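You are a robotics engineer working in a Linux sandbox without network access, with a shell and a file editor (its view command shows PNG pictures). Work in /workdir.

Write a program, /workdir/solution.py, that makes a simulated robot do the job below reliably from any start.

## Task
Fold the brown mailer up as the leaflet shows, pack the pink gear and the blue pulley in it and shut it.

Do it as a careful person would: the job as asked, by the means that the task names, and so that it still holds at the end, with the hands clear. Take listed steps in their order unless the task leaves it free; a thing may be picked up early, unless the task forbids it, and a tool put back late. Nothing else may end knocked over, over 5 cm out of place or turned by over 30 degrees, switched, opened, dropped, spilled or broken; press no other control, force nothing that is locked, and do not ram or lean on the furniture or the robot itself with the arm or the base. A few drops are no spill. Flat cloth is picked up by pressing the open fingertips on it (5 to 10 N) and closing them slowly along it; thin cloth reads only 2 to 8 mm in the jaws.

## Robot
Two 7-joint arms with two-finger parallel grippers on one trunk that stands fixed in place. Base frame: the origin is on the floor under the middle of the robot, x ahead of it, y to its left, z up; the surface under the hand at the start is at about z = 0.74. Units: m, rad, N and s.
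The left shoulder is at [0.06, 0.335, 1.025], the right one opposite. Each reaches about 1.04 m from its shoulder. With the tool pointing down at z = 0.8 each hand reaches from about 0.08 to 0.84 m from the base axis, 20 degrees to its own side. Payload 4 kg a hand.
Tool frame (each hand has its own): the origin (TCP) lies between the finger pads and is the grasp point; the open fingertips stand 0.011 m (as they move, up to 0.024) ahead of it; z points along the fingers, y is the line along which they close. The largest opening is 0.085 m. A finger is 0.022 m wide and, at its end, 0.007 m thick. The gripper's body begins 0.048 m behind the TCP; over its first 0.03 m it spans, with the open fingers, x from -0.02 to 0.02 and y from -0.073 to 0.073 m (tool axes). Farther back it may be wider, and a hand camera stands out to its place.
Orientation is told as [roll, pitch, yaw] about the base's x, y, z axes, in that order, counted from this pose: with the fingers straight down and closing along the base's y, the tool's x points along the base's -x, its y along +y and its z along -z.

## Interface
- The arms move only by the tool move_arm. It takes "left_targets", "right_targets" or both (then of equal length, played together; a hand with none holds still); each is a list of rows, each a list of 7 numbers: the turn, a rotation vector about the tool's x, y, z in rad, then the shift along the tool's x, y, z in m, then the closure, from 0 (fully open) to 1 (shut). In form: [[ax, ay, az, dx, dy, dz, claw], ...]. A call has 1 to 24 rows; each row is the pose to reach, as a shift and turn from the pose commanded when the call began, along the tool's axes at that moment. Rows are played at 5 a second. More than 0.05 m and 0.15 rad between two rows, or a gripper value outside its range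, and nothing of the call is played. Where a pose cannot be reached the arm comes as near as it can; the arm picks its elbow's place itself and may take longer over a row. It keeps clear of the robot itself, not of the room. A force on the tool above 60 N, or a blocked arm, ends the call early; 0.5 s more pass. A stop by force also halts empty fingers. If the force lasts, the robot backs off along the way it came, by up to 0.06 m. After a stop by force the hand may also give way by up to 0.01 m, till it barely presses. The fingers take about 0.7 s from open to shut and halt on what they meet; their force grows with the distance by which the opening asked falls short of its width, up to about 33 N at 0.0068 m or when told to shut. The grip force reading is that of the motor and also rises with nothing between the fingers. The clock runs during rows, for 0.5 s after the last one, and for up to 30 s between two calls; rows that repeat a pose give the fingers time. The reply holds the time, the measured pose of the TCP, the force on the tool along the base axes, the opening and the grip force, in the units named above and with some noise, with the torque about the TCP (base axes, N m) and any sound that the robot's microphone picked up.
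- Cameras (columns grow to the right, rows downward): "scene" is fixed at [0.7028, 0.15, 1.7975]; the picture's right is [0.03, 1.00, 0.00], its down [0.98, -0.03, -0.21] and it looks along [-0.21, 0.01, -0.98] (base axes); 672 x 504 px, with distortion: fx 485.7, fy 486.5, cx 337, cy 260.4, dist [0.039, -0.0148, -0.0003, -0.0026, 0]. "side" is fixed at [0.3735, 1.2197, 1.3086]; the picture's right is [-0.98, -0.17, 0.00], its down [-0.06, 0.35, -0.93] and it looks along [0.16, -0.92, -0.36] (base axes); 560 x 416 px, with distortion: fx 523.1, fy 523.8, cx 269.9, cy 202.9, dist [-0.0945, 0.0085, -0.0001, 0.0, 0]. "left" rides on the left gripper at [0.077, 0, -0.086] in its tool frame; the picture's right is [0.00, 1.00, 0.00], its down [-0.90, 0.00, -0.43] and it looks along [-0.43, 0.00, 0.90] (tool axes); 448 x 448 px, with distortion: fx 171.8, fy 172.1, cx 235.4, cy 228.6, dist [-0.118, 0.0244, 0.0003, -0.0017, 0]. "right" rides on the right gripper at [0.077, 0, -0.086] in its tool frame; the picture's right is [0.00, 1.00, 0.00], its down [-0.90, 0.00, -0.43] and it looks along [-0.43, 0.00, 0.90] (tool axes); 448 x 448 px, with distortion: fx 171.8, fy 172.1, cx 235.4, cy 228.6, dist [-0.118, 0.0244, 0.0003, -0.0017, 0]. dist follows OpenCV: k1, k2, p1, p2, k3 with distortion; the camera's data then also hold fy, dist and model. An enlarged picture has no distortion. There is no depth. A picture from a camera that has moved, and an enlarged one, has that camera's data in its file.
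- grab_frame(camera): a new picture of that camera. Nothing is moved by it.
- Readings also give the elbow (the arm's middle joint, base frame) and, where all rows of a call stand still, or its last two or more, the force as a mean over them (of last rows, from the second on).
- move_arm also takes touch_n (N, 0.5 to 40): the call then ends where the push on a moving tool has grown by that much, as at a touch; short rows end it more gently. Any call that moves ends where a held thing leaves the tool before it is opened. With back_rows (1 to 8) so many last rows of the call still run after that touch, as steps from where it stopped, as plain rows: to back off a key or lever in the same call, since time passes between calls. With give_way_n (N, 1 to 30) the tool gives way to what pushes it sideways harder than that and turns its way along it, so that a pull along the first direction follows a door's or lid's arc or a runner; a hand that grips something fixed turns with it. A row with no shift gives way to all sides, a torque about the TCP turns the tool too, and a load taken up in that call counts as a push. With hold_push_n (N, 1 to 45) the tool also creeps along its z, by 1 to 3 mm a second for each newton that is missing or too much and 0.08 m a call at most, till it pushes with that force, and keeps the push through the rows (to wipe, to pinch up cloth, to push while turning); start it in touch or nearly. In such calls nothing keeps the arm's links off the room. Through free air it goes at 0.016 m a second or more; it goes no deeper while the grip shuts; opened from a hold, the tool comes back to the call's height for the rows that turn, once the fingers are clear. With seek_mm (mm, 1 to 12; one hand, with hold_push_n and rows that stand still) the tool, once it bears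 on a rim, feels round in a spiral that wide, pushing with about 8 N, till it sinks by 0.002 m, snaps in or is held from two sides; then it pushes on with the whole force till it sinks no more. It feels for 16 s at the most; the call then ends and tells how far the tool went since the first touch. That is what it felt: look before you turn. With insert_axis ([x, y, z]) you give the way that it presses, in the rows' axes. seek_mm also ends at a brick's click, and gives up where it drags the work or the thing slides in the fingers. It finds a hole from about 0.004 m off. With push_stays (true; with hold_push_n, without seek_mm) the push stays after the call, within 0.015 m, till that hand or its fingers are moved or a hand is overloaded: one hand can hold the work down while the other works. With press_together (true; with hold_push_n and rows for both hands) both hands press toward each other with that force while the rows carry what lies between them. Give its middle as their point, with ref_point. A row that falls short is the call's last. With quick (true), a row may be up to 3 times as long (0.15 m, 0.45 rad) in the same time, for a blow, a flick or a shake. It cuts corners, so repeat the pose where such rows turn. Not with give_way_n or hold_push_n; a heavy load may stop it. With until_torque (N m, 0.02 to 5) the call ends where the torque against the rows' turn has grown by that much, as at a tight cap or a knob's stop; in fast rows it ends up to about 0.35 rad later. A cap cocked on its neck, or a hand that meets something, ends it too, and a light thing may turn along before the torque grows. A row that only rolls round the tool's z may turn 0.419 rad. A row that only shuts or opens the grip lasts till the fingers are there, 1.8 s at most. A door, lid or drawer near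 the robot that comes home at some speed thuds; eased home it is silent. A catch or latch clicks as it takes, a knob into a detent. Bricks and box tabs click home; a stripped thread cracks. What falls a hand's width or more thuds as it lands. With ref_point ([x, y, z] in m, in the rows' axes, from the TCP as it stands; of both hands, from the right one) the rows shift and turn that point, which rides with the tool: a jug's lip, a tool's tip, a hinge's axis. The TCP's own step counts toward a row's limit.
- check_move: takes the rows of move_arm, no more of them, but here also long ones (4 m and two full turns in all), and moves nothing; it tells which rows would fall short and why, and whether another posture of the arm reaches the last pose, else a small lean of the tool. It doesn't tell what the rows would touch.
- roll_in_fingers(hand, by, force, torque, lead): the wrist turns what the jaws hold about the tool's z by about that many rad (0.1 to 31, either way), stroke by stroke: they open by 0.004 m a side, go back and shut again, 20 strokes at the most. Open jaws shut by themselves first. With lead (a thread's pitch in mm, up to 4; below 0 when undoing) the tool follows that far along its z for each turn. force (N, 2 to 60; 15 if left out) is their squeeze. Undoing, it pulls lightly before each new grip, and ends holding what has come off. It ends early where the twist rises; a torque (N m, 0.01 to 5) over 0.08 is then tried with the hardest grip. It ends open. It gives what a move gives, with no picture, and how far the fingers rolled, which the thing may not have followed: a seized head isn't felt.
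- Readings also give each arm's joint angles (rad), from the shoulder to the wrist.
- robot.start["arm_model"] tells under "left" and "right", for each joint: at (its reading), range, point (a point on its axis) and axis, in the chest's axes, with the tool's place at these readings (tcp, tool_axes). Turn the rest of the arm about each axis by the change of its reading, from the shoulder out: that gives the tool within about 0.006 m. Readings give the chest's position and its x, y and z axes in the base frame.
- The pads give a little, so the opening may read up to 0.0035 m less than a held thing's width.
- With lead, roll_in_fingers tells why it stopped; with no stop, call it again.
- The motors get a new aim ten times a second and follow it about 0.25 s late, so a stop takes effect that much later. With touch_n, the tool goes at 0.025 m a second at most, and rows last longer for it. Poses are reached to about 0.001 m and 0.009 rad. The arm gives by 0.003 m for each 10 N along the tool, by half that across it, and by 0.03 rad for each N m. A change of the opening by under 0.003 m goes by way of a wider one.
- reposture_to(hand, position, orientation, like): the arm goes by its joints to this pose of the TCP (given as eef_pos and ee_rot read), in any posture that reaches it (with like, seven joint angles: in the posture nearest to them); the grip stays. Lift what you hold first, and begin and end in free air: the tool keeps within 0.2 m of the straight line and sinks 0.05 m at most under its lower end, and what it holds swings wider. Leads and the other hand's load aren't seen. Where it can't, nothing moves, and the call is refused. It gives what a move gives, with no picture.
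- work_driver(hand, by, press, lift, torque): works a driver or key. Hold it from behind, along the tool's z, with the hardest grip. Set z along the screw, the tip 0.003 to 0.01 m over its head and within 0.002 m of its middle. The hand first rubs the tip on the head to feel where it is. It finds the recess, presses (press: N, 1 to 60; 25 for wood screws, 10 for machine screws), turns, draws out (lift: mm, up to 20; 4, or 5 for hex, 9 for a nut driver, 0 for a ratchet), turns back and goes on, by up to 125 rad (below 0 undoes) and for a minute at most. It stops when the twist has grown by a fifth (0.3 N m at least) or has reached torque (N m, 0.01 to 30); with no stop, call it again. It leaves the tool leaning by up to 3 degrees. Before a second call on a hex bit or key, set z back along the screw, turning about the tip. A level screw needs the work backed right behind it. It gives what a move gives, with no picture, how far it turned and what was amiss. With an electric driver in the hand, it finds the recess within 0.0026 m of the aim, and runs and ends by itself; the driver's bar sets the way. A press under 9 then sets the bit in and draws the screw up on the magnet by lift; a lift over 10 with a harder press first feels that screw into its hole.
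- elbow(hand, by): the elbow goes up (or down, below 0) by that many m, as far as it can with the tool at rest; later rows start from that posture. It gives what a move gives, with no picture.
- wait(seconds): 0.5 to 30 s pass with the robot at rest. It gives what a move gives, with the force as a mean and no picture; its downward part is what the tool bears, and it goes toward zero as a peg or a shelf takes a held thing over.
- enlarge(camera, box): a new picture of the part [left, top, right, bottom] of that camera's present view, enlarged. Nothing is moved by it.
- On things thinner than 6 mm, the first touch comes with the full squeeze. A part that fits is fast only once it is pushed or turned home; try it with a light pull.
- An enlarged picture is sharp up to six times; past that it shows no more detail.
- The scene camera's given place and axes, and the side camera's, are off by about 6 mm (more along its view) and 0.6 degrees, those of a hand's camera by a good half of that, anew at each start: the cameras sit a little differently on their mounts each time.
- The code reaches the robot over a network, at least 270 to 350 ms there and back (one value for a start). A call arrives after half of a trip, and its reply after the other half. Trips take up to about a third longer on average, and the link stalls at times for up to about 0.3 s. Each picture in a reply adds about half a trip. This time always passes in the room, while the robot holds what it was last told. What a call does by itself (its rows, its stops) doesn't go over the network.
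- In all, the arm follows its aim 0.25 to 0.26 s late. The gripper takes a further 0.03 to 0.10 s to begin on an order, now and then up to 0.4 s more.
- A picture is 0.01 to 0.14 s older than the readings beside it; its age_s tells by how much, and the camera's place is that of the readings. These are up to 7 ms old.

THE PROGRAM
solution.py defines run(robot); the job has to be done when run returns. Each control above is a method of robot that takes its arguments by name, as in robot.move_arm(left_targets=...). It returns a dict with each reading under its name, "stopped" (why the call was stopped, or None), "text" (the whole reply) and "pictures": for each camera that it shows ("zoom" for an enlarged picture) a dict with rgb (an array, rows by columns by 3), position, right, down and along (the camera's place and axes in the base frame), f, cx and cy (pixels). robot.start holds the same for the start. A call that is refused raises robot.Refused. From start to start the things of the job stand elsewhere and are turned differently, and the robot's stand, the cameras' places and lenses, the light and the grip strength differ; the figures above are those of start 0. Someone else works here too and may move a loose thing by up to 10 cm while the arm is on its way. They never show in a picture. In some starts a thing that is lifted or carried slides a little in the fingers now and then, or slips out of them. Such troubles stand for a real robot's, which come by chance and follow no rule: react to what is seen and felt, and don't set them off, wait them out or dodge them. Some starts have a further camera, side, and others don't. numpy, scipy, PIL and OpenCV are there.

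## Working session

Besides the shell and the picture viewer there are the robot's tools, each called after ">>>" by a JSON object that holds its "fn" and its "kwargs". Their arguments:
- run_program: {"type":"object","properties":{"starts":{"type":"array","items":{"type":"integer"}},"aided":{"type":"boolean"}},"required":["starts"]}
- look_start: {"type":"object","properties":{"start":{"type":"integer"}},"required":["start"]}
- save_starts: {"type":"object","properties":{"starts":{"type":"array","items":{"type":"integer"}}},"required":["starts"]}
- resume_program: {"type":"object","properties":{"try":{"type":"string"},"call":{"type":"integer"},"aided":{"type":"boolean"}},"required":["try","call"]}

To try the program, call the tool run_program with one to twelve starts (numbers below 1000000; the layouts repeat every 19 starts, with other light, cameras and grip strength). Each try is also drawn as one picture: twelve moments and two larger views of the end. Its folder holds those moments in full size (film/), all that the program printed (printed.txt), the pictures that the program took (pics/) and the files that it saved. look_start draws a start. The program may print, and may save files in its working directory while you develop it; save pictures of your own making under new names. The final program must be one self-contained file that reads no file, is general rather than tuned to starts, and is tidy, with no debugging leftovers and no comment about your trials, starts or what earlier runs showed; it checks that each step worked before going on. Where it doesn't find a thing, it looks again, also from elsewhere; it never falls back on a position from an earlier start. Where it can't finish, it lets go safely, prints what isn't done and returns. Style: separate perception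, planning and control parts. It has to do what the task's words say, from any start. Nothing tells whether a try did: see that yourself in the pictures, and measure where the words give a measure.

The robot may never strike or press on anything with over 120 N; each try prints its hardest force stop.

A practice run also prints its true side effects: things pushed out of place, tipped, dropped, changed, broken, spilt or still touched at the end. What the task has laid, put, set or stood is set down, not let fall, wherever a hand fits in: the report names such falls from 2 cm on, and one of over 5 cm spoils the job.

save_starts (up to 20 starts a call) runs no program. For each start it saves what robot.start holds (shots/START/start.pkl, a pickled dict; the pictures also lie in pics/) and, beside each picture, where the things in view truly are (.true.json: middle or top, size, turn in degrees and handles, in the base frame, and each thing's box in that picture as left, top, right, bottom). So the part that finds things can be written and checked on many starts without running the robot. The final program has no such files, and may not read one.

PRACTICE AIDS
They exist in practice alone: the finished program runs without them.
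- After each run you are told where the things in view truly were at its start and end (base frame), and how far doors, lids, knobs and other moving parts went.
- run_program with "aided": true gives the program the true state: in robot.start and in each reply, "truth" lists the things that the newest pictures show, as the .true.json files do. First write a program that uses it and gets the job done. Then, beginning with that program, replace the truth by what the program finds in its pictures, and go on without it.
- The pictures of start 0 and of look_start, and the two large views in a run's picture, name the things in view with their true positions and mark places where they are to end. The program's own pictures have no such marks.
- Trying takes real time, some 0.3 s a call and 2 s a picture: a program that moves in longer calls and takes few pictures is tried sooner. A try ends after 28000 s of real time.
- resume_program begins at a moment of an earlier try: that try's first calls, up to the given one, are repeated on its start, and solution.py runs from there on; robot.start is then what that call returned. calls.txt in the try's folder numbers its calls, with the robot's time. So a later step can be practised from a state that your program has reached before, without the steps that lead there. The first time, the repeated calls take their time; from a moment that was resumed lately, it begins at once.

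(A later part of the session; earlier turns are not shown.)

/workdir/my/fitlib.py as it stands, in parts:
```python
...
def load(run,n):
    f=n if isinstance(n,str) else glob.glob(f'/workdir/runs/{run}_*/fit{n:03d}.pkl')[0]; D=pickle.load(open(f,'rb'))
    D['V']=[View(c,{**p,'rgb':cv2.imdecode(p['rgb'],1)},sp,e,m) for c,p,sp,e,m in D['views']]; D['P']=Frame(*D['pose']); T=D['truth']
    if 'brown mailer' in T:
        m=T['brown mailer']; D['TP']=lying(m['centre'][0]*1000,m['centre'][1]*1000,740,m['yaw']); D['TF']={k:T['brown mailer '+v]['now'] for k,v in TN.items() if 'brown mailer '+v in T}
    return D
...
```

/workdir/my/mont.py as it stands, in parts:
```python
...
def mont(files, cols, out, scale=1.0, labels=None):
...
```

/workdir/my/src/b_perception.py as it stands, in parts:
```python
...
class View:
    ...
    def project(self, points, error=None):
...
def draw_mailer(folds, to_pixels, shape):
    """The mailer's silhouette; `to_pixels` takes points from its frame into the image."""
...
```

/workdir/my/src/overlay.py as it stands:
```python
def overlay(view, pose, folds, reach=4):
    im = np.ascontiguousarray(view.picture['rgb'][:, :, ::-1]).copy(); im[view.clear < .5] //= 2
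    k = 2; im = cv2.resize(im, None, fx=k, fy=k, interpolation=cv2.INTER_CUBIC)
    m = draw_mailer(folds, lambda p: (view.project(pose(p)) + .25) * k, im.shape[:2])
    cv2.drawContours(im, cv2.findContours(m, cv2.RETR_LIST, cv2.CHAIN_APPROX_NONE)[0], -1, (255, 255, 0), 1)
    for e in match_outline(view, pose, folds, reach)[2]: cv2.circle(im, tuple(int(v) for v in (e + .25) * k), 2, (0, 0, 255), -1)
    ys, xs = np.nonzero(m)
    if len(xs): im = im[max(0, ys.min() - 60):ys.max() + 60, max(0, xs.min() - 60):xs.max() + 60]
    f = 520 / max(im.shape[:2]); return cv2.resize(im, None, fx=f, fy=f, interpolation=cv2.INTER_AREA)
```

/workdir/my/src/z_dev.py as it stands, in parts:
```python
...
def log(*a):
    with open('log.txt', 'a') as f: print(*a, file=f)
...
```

```bash
cd /workdir/runs; for d in $(ls -d * | tail -4); do echo "# $d"; grep -E '^==|!!|note' $d/log.txt | cut -c1-170; done
```

```text
# 059_start0
== 0 find the blank call 0 t=0 first=1 pose None mat[550 0 740]
== 1 lay the blank ready call 5 t=3 first=1 pose [482 -25 740 -23] mat[548 12 740]
== 2 lift the front wall call 14 t=3 first=1 pose [482 -25 740 -23] mat[548 12 740]
== 3 stand the front and back walls up call 44 t=61 first=1 pose [482 -21 740 -23] mat[548 12 740]
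== 4 fold the first side call 77 t=143 first=1 pose [459 17 740 -90] mat[548 12 740]
  note: heard: click
== 5 fold the second side call 137 t=264 first=1 pose [476 12 740 -90] mat[548 12 740]
  note: heard: click
== 6 pack the pink gear call 199 t=387 first=1 pose [475 11 740 -90] mat[548 12 740]
!! SETBACK the pink gear does not stay in place
!! SETBACK the pink gear does not stay in place
!! SETBACK the pink gear does not stay in place
== FAILED pack the pink gear
# 059_start1
== 0 find the blank call 0 t=0 first=1 pose None mat[550 0 740]
== 1 lay the blank ready call 5 t=3 first=1 pose [440 -29 740 -79] mat[496 -36 740]
== 2 lift the front wall call 62 t=75 first=1 pose [448 -74 740 -25] mat[496 -36 740]
== 3 stand the front and back walls up call 92 t=123 first=1 pose [450 -74 740 -26] mat[496 -36 740]
== 4 fold the first side call 125 t=205 first=1 pose [428 -35 740 -90] mat[496 -36 740]
== 5 fold the second side call 185 t=320 first=1 pose [475 -35 740 -91] mat[496 -36 740]
!! SETBACK an ear does not stay folded
!! SETBACK an ear does not stay folded
!! SETBACK an ear does not stay folded
== FAILED fold the second side
# 059_start3
== 0 find the blank call 0 t=0 first=1 pose None mat[550 0 740]
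== 1 lay the blank ready call 5 t=3 first=1 pose [487 -82 740 -58] mat[500 -84 740]
== 2 lift the front wall call 52 t=59 first=1 pose [451 -123 740 -27] mat[500 -84 740]
== 3 stand the front and back walls up call 83 t=107 first=1 pose [451 -124 740 -27] mat[500 -84 740]
  note: left hand out of reach, approached as far as the arm can: row 16 (row 16: the arm would meet the other arm; short by 0.009 m and 0.14 rad)
!! SETBACK the left hand fell short of its pose
  note: left hand out of reach, approached as far as the arm can: row 1 (row 1: the arm would meet the other arm; short by 0.014 m and 0.0 rad)
  note: left hand out of reach, approached as far as the arm can: row 1 (row 1: the arm would meet the other arm; short by 0.015 m and 0.0 rad)
  note: left hand out of reach, approached as far as the arm can: row 1 (row 1: the arm would meet the other arm; short by 0.016 m and 0.0 rad)
  note: left hand out of reach, approached as far as the arm can: row 1 (row 1: the arm would meet the other arm; short by 0.006 m and 0.087 rad)
!! SETBACK the left hand fell short of its pose
  note: left hand out of reach, approached as far as the arm can: row 1 (row 1: the arm would meet the other arm; short by 0.016 m and 0.0 rad)
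  note: left hand out of reach, approached as far as the arm can: row 1 (row 1: the arm would meet the other arm; short by 0.015 m and 0.0 rad)
  note: left hand out of reach, approached as far as the arm can: row 1 (row 1: the arm would meet the other arm; short by 0.015 m and 0.0 rad)
  note: left hand out of reach, approached as far as the arm can: row 1 (row 1: the arm would meet the other arm; short by 0.006 m and 0.087 rad)
!! SETBACK the left hand fell short of its pose
  note: left hand out of reach, approached as far as the arm can: row 1 (row 1: the arm would meet the other arm; short by 0.015 m and 0.0 rad)
  note: left hand out of reach, approached as far as the arm can: row 1 (row 1: the arm would meet the other arm; short by 0.015 m and 0.0 rad)
  note: left hand out of reach, approached as far as the arm can: row 1 (row 1: the arm would meet the other arm; short by 0.015 m and 0.0 rad)
== FAILED stand the front and back walls up
# 059_start4
== 0 find the blank call 0 t=0 first=1 pose None mat[550 0 740]
== 1 lay the blank ready call 5 t=3 first=1 pose [435 0 740 -79] mat[500 64 740]
== 2 lift the front wall call 51 t=67 first=1 pose [457 31 740 -35] mat[500 64 740]
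== 3 stand the front and back walls up call 80 t=116 first=1 pose [456 33 740 -35] mat[500 64 740]
== 4 fold the first side call 113 t=197 first=1 pose [442 70 740 -90] mat[500 64 740]
!! SETBACK the side wall has not caught
!! SETBACK the side wall has not caught
  note: heard: click
== 5 fold the second side call 231 t=427 first=1 pose [477 65 740 -90] mat[500 64 740]
  note: heard: click
== 6 pack the pink gear call 293 t=550 first=1 pose [475 64 740 -90] mat[500 64 740]
== 7 pack the blue pulley call 320 t=590 first=1 pose [475 65 740 -90] mat[500 64 740]
== 8 shut the lid call 345 t=630 first=1 pose [475 65 740 -90] mat[500 64 740]
== end call 397 t=747
```

```bash
cd /workdir/runs; nproc; echo "#0"; sed -n '/^== 6/,$p' 059_start0/log.txt | cut -c1-170 | head -24; echo "#1"; sed -n '/^== 4/,$p' 059_start1/log.txt | cut -c1-170 | sed -n '26,75p'
```

```text
2
#0
== 6 pack the pink gear call 199 t=387 first=1 pose [475 11 740 -90] mat[548 12 740]
200 pack_part:487>release:60 l[-86 -7 28]w30.4
201 pack_part:487>release:62 l[-86 -17 128]w30.4
202 pack:206>stand_by:84 l[-326 -77 251]w59.9 r[336 -74 250]w60.2
205 FIT pack:207>locate:91 ag0.91 err[-0.3 -1.7 0.3]  |
209 pack:208>pick_up:168 l[-301 18 70]w74.0
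213 seek:129>stand_by:84 l[-326 -76 250]w60.0 r[335 -72 250]w60.2
214 pick_up:170>seek:130 l[-325 -76 250]w60.0 r[335 -72 250]w60.2
218 pack:208>pick_up:168 l[-302 17 69]w73.9
222 seek:129>stand_by:84 l[-324 -75 250]w59.8 r[335 -72 250]w60.2
223 pick_up:170>seek:130 l[-324 -75 250]w59.8 r[335 -72 250]w60.2
227 pack:208>pick_up:168 l[-302 18 69]w74.3
231 seek:129>stand_by:84 l[-325 -76 250]w59.9 r[335 -72 250]w60.2
232 pick_up:170>seek:130 l[-326 -76 250]w59.9 r[335 -72 250]w60.2
236 pack:208>pick_up:168 l[-301 18 69]w74.7
240 seek:129>stand_by:84 l[-324 -76 250]w59.9 r[335 -72 250]w60.2
241 pick_up:170>seek:130 l[-324 -76 250]w59.9 r[335 -72 250]w60.2
!! SETBACK the pink gear does not stay in place
245 withdraw:564>let_go:77 l[-324 -76 250]w59.9
246 withdraw:564>let_go:77 r[335 -72 250]w60.2
247 let_go:78>stand_by:84 l[-324 -76 250]w59.9 r[335 -72 250]w60.2
248 pack:206>stand_by:84 l[-324 -76 250]w59.9 r[335 -72 250]w60.2
251 FIT pack:207>locate:91 ag0.91 err[-0.4 -1.7 0.3]  |
255 pack:208>pick_up:168 l[-301 18 69]w74.1
#1
159 fold_side:406>bend_top:450 l[-175 -10 54] m[-3 0 1]
160 fold_side:406>bend_top:451 l[-95 -14 97] lbe=89 lfe=89 liw=2 low=88 lwt=3
161 fold_side:406>bend_top:452 l[-41 -10 72]F[0 0 2] lbe=94 lfe=92 liw=16 low=91 lwt=72
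163 fold_side:406>bend_top:455 l[-192 -11 87] lbe=90 liw=4 low=51 lwt=41
164 fold_side:406>bend_top:457 l[-199 -11 82]w71.9
167 FIT bend_top:458>locate:91 ag0.90 err[-2.0 -0.9 0.5] front=78 louter=37 ltop=54 linner=11 |
168 fold_side:408>straighte:466 l[-59 -86 39]j56=0.9,0.01 lbe=86 lfe=80
169 fold_side:408>straighte:467 l[-54 -61 49] m[-3 1 -1] fw=90 lfe=86
171 fold_side:408>straighte:469 l[-59 -83 38]j56=1.0,0.02 m[-3 -1 0] fw=87 lfe=84
172 fold_side:408>straighte:470 l[-197 -11 84]w71.5 m[-3 -1 0]
175 FIT straighte:472>locate:91 ag0.92 err[-2.6 -0.7 0.6] rfront ear=-15 louter=33 ltop=57 linner=12 |
176 fold_side:409>roll_in:476 l[-152 -11 54]w71.5 m[-3 -1 1]
177 fold_side:409>roll_in:477 l[-85 -11 61]w71.5 lbe=88 lfe=89 low=84 lwt=48
178 fold_side:409>roll_in:478 l[-70 -7 41]w44.4 liw=18 low=90 lwt=96
179 fold_side:409>roll_in:479 l[-85 -6 27]w15.6 m[-3 0 0] liw=95 lwt=76
180 fold_side:409>roll_in:480 l[-87 -5 26]F[-5 -5 19]w9.1 liw=109 lwt=71
181 fold_side:409>roll_in:481 l[-85 -5 21]w20.8 m[-3 -1 1] liw=102 lwt=77
182 fold_side:409>roll_in:482 l[-200 -25 151] m[-3 -1 1]
185 FIT which:109>locate:91 ag0.98 err[-2.1 -0.4 0.5]  |
== 5 fold the second side call 185 t=320 first=1 pose [475 -35 740 -91] mat[496 -36 740]
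186 steady_si:385>hover:119 l[-86 -14 111]w34.3
189 FIT hover:120>locate:91 ag0.92 err[-1.7 -0.9 0.5] rfront ear=-14 |
190 steady_si:386>pinch:48 l[-85 -12 90]w34.3
191 steady_si:386>pinch:49 l[-86 -6 30]w34.3
192 steady_si:386>pinch:52 l[-86 -7 30]w9.5 lwt=79
193 fold_side:393>steady_si:387 l[-86 -6 30]F[-3 0 2]w9.5
194 steady_si:389>release:60 r[65 52 35]w36.2
195 steady_si:389>release:62 r[148 55 74]w36.2
196 fold_side:394 r[201 -24 150]
197 fold_side:395>carry_mai:67 l[-85 -8 30]F[0 2 3]w9.5
198 fold_side:396 r[200 -25 150]
201 FIT which:109>locate:91 ag0.98 err[-1.2 -1.3 0.5]  |
202 fold_side:399>fold_ear:419 r[109 -85 32]
203 fold_side:399>fold_ear:420 r[84 -12 28] m[-2 -1 0] rfe=97
204 fold_side:399>fold_ear:421 r[65 -24 26] m[-1 -2 0] rfe=138
206 fold_side:399>fold_ear:424 r[163 -11 73] m[-2 -2 0] bw=84 rfe=80
207 fold_side:400>fold_ear:419 r[117 80 27] m[-2 -1 0]
208 fold_side:400>fold_ear:420 r[83 11 26]F[2 1 0] m[-2 -2 0] rbe=97
209 fold_side:400>fold_ear:421 r[63 24 26]F[1 -1 -1] rbe=141
211 fold_side:400>fold_ear:424 r[161 9 72] m[-2 -1 0]
212 fold_side:401 r[200 -28 151] m[-2 -1 0]
215 FIT which:109>locate:91 ag0.98 err[-2.1 -0.6 0.3] back=84 rback ear=78 |
!! SETBACK an ear does not stay folded
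216 let_go:75>release:60 l[-86 -6 29]w32.5 liw=100
217 let_go:75>release:62 l[-86 -12 89]w32.5
218 withdraw:564>let_go:77 r[230 -24 203] rbe=81
219 let_go:78>stand_by:84 l[-349 -76 250]w59.8 r[312 -73 250]w60.5
220 steady_si:385>hover:119 l[-84 -18 111]w34.0
223 FIT hover:120>locate:91 ag0.98 err[-2.4 -0.2 -0.2] back=83 rback ear=83 |
224 steady_si:386>pinch:48 l[-83 -16 91]w34.0
```

```bash
cd /workdir/runs; echo "#3"; sed -n '/^== 2/,$p' 059_start3/log.txt | cut -c1-170 | sed -n '18,32p'; echo "#4"; sed -n '/^== 4/,/^== 5/p' 059_start4/log.txt | cut -c1-170 | sed -n '22,100p'
```

```text
#3
77 lift_fron:287 lF[-1 5 25] r[27 -42 34]F[-1 -3 0]j56=0.5,-0.03 fw=117
79 lift_fron:289 lF[-2 4 25] r[27 -91 27]j56=0.6,-0.03 fw=64
80 lift_fron:290 l[32 6 95] r[27 -139 103]
83 FIT which:109>locate:91 ag0.99 err[1.1 0.1 -0.2] front=63 |
== 3 stand the front and back walls up call 83 t=107 first=1 pose [451 -124 740 -27] mat[500 -84 740]
84 stand_fro:322>stand_by:84 r[67 -245 251]w60.1
  note: left hand out of reach, approached as far as the arm can: row 16 (row 16: the arm would meet the other arm; short by 0.009 m and 0.14 rad)
85 stand_fro:323>hover:119 l[-35 -85 97]w34.7
!! SETBACK the left hand fell short of its pose
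  note: left hand out of reach, approached as far as the arm can: row 1 (row 1: the arm would meet the other arm; short by 0.014 m and 0.0 rad)
86 withdraw:564>let_go:77 l[-35 -86 97]w36.3
  note: left hand out of reach, approached as far as the arm can: row 1 (row 1: the arm would meet the other arm; short by 0.015 m and 0.0 rad)
87 withdraw:564>let_go:77 l[-35 -86 97]w36.3
  note: left hand out of reach, approached as far as the arm can: row 1 (row 1: the arm would meet the other arm; short by 0.016 m and 0.0 rad)
88 withdraw:564>let_go:77 l[-35 -86 97]w36.3
#4
141 fold_side:404>raise_sid:443 l[-135 1 63]F[-2 1 2]w2.8 rF[1 -1 8] lbe=83 lfe=79 low=52
142 raise_sid:444>release:60 l[-135 0 62]w30.1 rF[0 -1 7] low=48
143 raise_sid:444>release:62 l[-184 -1 126]w30.1 rF[2 0 6] fw=81
146 FIT raise_sid:445>locate:91 ag0.79 err[-0.6 0.1 0] front=83 rfront ear=-11 louter=48 lback ear=82 |
147 fold_side:406>bend_top:450 l[-174 -10 56]j7=2.98 rF[-1 0 7]
148 fold_side:406>bend_top:451 l[-94 -13 98] rF[0 0 7] lbe=89 lfe=89 low=88
149 fold_side:406>bend_top:452 l[-43 -11 72]F[-2 -1 3] rF[1 0 7] liw=27 low=90 lwt=63
151 fold_side:406>bend_top:455 l[-191 -13 87] rF[0 0 7] liw=12 low=50 lwt=35
152 fold_side:406>bend_top:457 l[-198 -12 82]w71.9 rF[1 0 7] lfe=78
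155 FIT bend_top:458>locate:91 ag0.97 err[-0.6 -0.5 0.3] rfront ear=-12 ltop=42 linner=3 |
156 fold_side:408>straighte:466 l[-58 -81 43] rF[-1 0 6] lbe=83
157 fold_side:408>straighte:467 l[-54 -61 48] rF[0 0 7] tilt2 fw=91 lfe=87 low=48
159 fold_side:408>straighte:469 l[-58 -81 42] rF[0 1 8] fw=87 lfe=83
160 fold_side:408>straighte:470 l[-197 -13 80]w72.8 rF[1 0 7]
163 FIT straighte:472>locate:91 ag0.97 err[-0.2 -0.8 0.4] front=89 rfront ear=-13 louter=49 ltop=41 |
164 fold_side:409>roll_in:476 l[-153 -10 51]w72.8 rF[0 0 6]
165 fold_side:409>roll_in:477 l[-87 -11 61]w72.8 rF[0 0 7] lbe=88 lfe=88 low=83 lwt=40
166 fold_side:409>roll_in:478 l[-70 -8 40]F[0 -1 2]w44.6 rF[-1 1 6] liw=23 low=90 lwt=94
167 fold_side:409>roll_in:479 l[-83 -6 28]F[3 0 -1]w18.6 rF[-2 2 6] liw=82 lwt=85
168 fold_side:409>roll_in:480 l[-84 -6 26]F[1 -5 18]w18.0 rF[-4 0 6] liw=85 lwt=82
169 fold_side:409>roll_in:481 l[-84 -5 19]F[2 0 -1]w20.0 rF[-2 1 6] liw=88
170 fold_side:409>roll_in:482 l[-201 -26 151] rF[-1 -1 7] m[-2 -2 0] liw=49 lwt=54
173 FIT which:109>locate:91 ag0.73 err[-0.1 -2.2 0.4] front=86 louter=52 ltop=43 linner=57 |
!! SETBACK the side wall has not caught
174 withdraw:564>let_go:77 l[-228 -25 202] rF[-2 -1 6] lbe=83
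175 let_go:75>release:60 r[68 52 34]w31.9 m[0 -4 -1] bw=71 lfe=83
176 let_go:75>release:62 r[122 55 59]w31.9 m[0 -4 -1]
177 let_go:78>stand_by:84 l[-295 -76 250]w60.0 r[364 -72 250]w60.3 low=50
178 fold_side:393>steady_ba:376 l[-200 -24 149] r[199 -24 150]
181 FIT which:109>locate:91 ag0.99 err[-0.3 -1.4 0.4] front=84 rfront ear=-12 back=71 louter=48 ltop=50 lback ear=82 |
182 fold_side:393>steady_ba:378 r[164 79 107]w35.5
183 steady_ba:379>pinch:48 r[145 75 69]w35.5
184 steady_ba:379>pinch:49 r[63 63 33]w35.5
185 steady_ba:379>pinch:52 r[64 63 34]F[-1 0 3]w2.9
186 fold_side:393>steady_ba:380 r[64 55 36]F[2 1 3]w2.9 bw=86
187 fold_side:394 l[-200 -24 149]
188 fold_side:395>carry_mai:67 r[67 54 36]F[-2 2 5]w2.9 m[3 2 -1]
189 fold_side:396 l[-201 -24 150] rF[-2 1 5]
192 FIT which:109>locate:91 ag0.99 err[0.7 -1.3 0.5] front=87 louter=49 linner=57 |
193 fold_side:409>roll_in:476 l[-154 -8 52]w72.5 rF[-2 1 6]
194 fold_side:409>roll_in:477 l[-87 -10 61]w72.5 rF[-1 0 6] low=59
195 fold_side:409>roll_in:478 l[-71 -7 39]w42.3 rF[0 1 6] m[2 -2 0] fw=84 lbe=89 lfe=89 liw=59 low=85 lwt=67
196 fold_side:409>roll_in:479 l[-84 -6 27]F[4 1 -0]w14.1 rF[-2 0 6] liw=99 low=89 lwt=74
197 fold_side:409>roll_in:480 l[-85 -6 26]F[0 -6 20]w13.1 rF[-3 0 4] liw=103
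198 fold_side:409>roll_in:481 l[-85 -6 19]w20.9 rF[-3 1 5] liw=99
199 fold_side:409>roll_in:482 l[-200 -25 150] rF[0 -1 6] m[1 -3 0] liw=58 lwt=54
202 FIT which:109>locate:91 ag0.98 err[-0.3 -1.8 0.2] front=86 ltop=48 linner=62 |
!! SETBACK the side wall has not caught
203 withdraw:564>let_go:77 l[-232 -22 203] rF[-1 -1 6] lbe=83
204 let_go:75>release:60 r[65 53 34]w32.0 m[0 -3 -1] bw=71
205 let_go:75>release:62 r[119 55 59]w32.0 m[0 -3 -1]
206 let_go:78>stand_by:84 l[-298 -78 250]w59.5 r[362 -75 250]w60.2 low=50
207 fold_side:393>steady_ba:376 l[-200 -24 150] r[199 -24 149] lfe=82
210 FIT which:109>locate:91 ag0.99 err[-0.3 -1.7 0.5] front=84 rfront ear=-13 back=71 louter=49 ltop=51 |
211 fold_side:393>steady_ba:378 r[163 78 106]w35.9
212 steady_ba:379>pinch:48 r[144 75 68]w35.9
213 steady_ba:379>pinch:49 r[63 63 32]w35.9
214 steady_ba:379>pinch:52 r[63 62 32]w2.8
215 fold_side:393>steady_ba:380 r[63 54 35]w2.8 bw=86
216 fold_side:394 l[-200 -24 150]
217 fold_side:395>carry_mai:67 r[66 51 34]w2.8 m[3 -3 -1]
218 fold_side:396 l[-200 -24 150]
221 FIT which:109>locate:91 ag0.96 err[1.0 -0.8 -0.2] front=87 louter=49 linner=56 |
222 fold_side:409>roll_in:476 l[-153 -9 50]w71.9
223 fold_side:409>roll_in:477 l[-87 -10 61]w71.9 lbe=85 low=60
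224 fold_side:409>roll_in:478 l[-71 -7 39]w45.0 lbe=89 lfe=88 liw=63 low=84 lwt=61
225 fold_side:409>roll_in:479 l[-84 -6 26]F[3 1 0]w13.8 liw=102 low=89 lwt=72
  note: heard: click
226 fold_side:409>roll_in:480 l[-85 -5 21]F[0 -2 10]w9.6 liw=98 lwt=82
227 fold_side:409>roll_in:481 l[-85 -5 20]w19.9
228 fold_side:409>roll_in:482 l[-200 -25 150]
231 FIT which:109>locate:91 ag0.99 err[0.7 -0.7 0] front=84 rfront ear=-14 |
== 5 fold the second side call 231 t=427 first=1 pose [477 65 740 -90] mat[500 64 740]
```

```bash
cd /workdir/my; cat fitlib.py; cat mont.py; grep -n "grab" ../runs/059_start0/calls.txt | sed -n '60,75p' | cut -c1-120; ls ../runs/059_start0/pics | grep png | sed -n '55,85p' | tr '\n' ' '
```

```text
import sys,glob,pickle,time; sys.path.insert(0,'/workdir/my')
exec(''.join(open('/workdir/my/src/'+n).read()+'\n' for n in('a_geometry.py','b_perception.py','c_planning.py','overlay.py')))
from mont import mont
np.set_printoptions(precision=1,suppress=True,linewidth=200)
TN={'front':'front wall','back':'back wall','lid':'lid','tuck':'tuck flap'}
for s in SIDES:
    for k,v in {'front ear':'front ear','back ear':'back ear','wing':'lid wing','outer':'outer wall','top':'wall top','inner':'inner wall'}.items(): TN[k,s]=NAME[s]+' '+v
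def load(run,n):
    f=n if isinstance(n,str) else glob.glob(f'/workdir/runs/{run}_*/fit{n:03d}.pkl')[0]; D=pickle.load(open(f,'rb'))
    D['V']=[View(c,{**p,'rgb':cv2.imdecode(p['rgb'],1)},sp,e,m) for c,p,sp,e,m in D['views']]; D['P']=Frame(*D['pose']); T=D['truth']
    if 'brown mailer' in T:
        m=T['brown mailer']; D['TP']=lying(m['centre'][0]*1000,m['centre'][1]*1000,740,m['yaw']); D['TF']={k:T['brown mailer '+v]['now'] for k,v in TN.items() if 'brown mailer '+v in T}
    return D
if __name__=='__main__':
    ims=[]
    for n in sys.argv[2:]:
        D=load(sys.argv[1],int(n)); p,f,ag,_=fit_mailer(D['V'],D['P'],D['folds']); print(n,D['where'],round(ag,2),{k:round(v) for k,v in f.items()},'true',{k:round(v) for k,v in D.get('TF',{}).items() if abs(v)>2})
        ims+=[overlay(v,p,f) for v in D['V']]
    mont(ims,3,'/workdir/my/m1.png',1)
import cv2, numpy as np, sys
def mont(files, cols, out, scale=1.0, labels=None):
    ims=[cv2.imread(f) if isinstance(f,str) else f for f in files]
    ims=[cv2.resize(i,None,fx=scale,fy=scale,interpolation=cv2.INTER_CUBIC if scale>1 else cv2.INTER_AREA) for i in ims]
    h=max(i.shape[0] for i in ims); w=max(i.shape[1] for i in ims)
    rows=(len(ims)+cols-1)//cols
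    M=np.zeros((rows*h,cols*w,3),np.uint8)
    for k,i in enumerate(ims):
        i=i.copy()
        if labels: cv2.putText(i,str(labels[k]),(4,16),cv2.FONT_HERSHEY_SIMPLEX,0.5,(0,255,255),1,cv2.LINE_AA)
        M[(k//cols)*h:(k//cols)*h+i.shape[0],(k%cols)*w:(k%cols)*w+i.shape[1]]=i
    cv2.imwrite(out,M)
167:167 322.6 s grab_frame
178:178 346.9 s grab_frame
179:179 347.5 s grab_frame
180:180 348.1 s grab_frame
187:187 366.5 s grab_frame
188:188 367.1 s grab_frame
189:189 367.6 s grab_frame
197:197 387.4 s grab_frame
198:198 388.0 s grab_frame
199:199 388.5 s grab_frame
203:203 396.5 s grab_frame
204:204 397.0 s grab_frame
205:205 397.6 s grab_frame
206:206 398.6 s grab_frame
207:207 399.1 s grab_frame
208:208 399.7 s grab_frame
162_right.png 164_scene.png 165_left.png 166_right.png 177_scene.png 178_left.png 179_right.png 192_scene.png 193_left.png 194_right.png 206_scene.png 207_left.png 208_right.png 216_scene.png 217_left.png 218_right.png 227_scene.png 228_left.png 229_right.png 233_scene.png 234_left.png 235_right.png 236_scene.png 237_left.png 238_right.png 240_scene.png 241_left.png 242_right.png 245_scene.png 246_left.png 247_right.png 
```

```bash
cd /workdir/my; python3 - <<'E'
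from fitlib import *
d='/workdir/runs/059_start0/pics/'
D=load('059',glob.glob('/workdir/runs/059_start1/fit215.pkl')[0])
f=dict(D['folds']); print(f)
ims=[cv2.imread(d+n) for n in('240_scene.png','241_left.png')]
f.update({('front ear',1):80,('back ear',1):80})
ims+=[overlay(v,D['P'],f) for v in D['V']]
mont(ims,3,'m1.png',1)
for v in D['V']:
    pixel = np.linalg.norm(D['P'].t - v.mount.t) / v.picture['f']; ev=(2*v.card-1)*v.clear*pixel**2
    print(v.camera,[round((draw_mailer({**f,('front ear',1):a,('back ear',1):b}, lambda p: v.project(D['P'](p)), ev.shape)*ev).sum()) for a in(80,0) for b in (80,0)])
E
```

```text
{'front': np.float64(84.60163655676595), ('front ear', -1): np.float64(81.04544062541949), ('front ear', 1): 0, 'back': np.float64(86.0675037967707), ('outer', -1): 90, ('top', -1): 83, ('inner', -1): 96, ('back ear', -1): np.float64(80.18862739304713), ('outer', 1): 0, ('top', 1): 0, ('inner', 1): 0, ('back ear', 1): 80}
scene [41283, 40810, 41286, 40813]
left [33841, 33282, 33841, 33282]
right [71720, 71261, 71722, 71263]
```

View /workdir/my/m1.png

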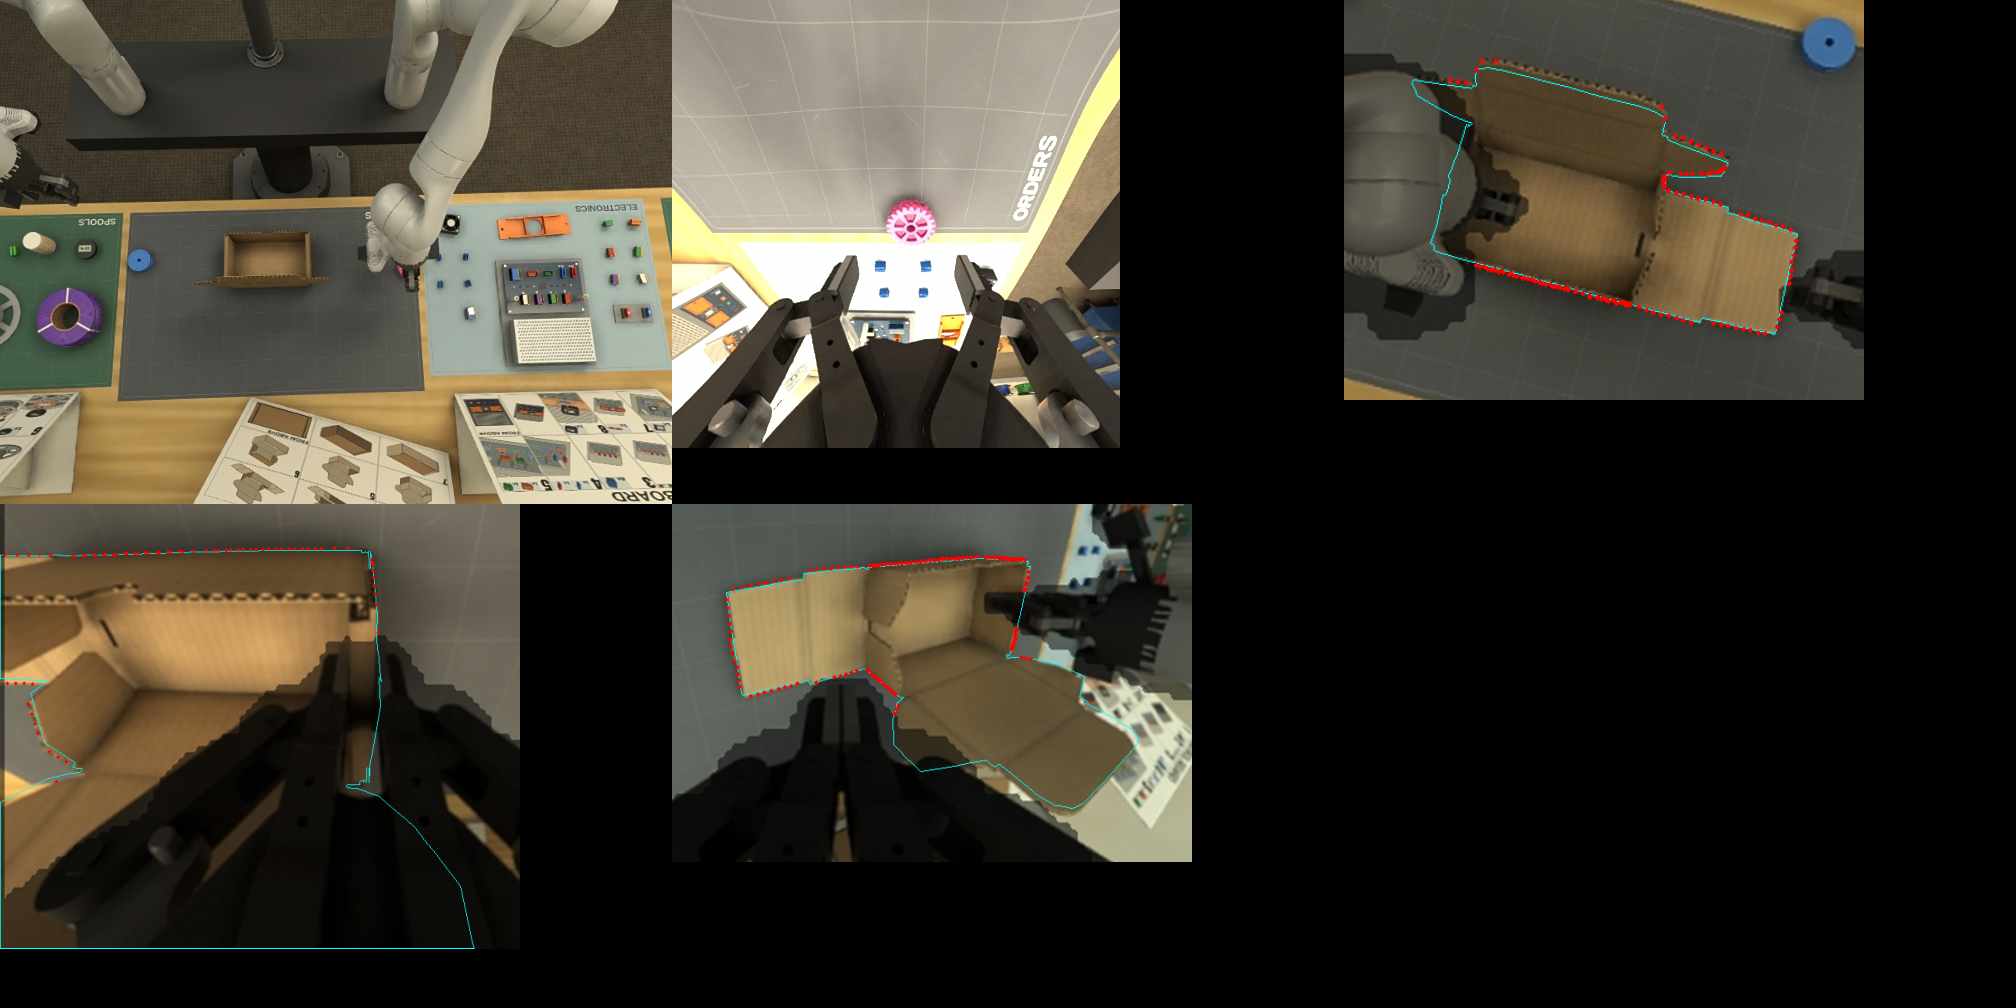

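```bash
cd /workdir/my; python3 - <<'E'
from fitlib import *
import json
d='/workdir/runs/059_start0/pics/'
im=cv2.imread(d+'241_left.png'); rgb=im[...,::-1].astype(float)
for y in range(196,250,4): print(y,[tuple(rgb[y,x].astype(int).tolist()) for x in(222,230,239,256)])
r,g,b=np.moveaxis(np.log(cv2.GaussianBlur(rgb,(0,0),.7)+4),2,0); gr=g-(r+b)/2; w=r-b
print('mat',gr[100:150,150:300].mean(),w[100:150,150:300].mean())
c=np.s_[150:300,160:320]
ims=[im[c]]+[cv2.cvtColor(((gr<t)*255).astype(np.uint8),cv2.COLOR_GRAY2BGR)[c] for t in(-.2,-.12,-.08,-.05,-.03)]
mont(ims,3,'m1.png',2.5)
E
ls; ls ../shots
```

```text
196 [(150, 142, 131), (119, 110, 101), (111, 103, 94), (162, 154, 141)]
200 [(128, 121, 111), (127, 82, 87), (165, 75, 97), (154, 145, 134)]
204 [(122, 97, 94), (205, 74, 109), (214, 70, 108), (139, 123, 116)]
208 [(209, 92, 124), (243, 127, 167), (255, 222, 255), (181, 95, 112)]
212 [(233, 96, 127), (255, 211, 243), (255, 225, 253), (254, 117, 166)]
216 [(255, 235, 255), (255, 235, 255), (252, 152, 180), (255, 229, 255)]
220 [(255, 234, 255), (255, 223, 251), (173, 52, 84), (255, 234, 255)]
224 [(244, 162, 200), (255, 131, 166), (255, 189, 225), (255, 233, 255)]
228 [(255, 237, 255), (255, 213, 251), (151, 44, 73), (255, 232, 255)]
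232 [(255, 201, 238), (255, 155, 193), (247, 157, 197), (255, 233, 255)]
236 [(255, 240, 251), (172, 50, 87), (255, 150, 189), (255, 226, 255)]
240 [(254, 247, 232), (255, 232, 255), (179, 60, 98), (255, 235, 213)]
244 [(254, 254, 248), (255, 254, 255), (250, 225, 249), (255, 255, 249)]
248 [(254, 254, 254), (254, 253, 253), (255, 255, 255), (255, 255, 255)]
mat 0.025303758867132115 0.12955336829005615
build.py
col.py
dry.py
e1.py
e10.py
e11.py
e12.py
e13.py
e14.py
e15.py
e16.py
e17.py
e18.py
e19.py
e2.py
e20.py
e21.py
e22.py
e23.py
e24.py
e25.py
e26.py
e27.py
e3.py
e4.py
e5.py
e6.py
e7.py
e8.py
e9.py
fitc.py
fitlib.py
geo.py
lg.sh
lib0.py
lib1.py
lib2.py
lib3.py
m1.png
m2.png
mont.py
outl.py
s3.py
s4.py
s5.py
show.py
src
t1.py
t2.py
topview.py
x1.py
0
1
10
11
12
13
14
15
16
17
18
2
3
4
5
6
7
8
9
```

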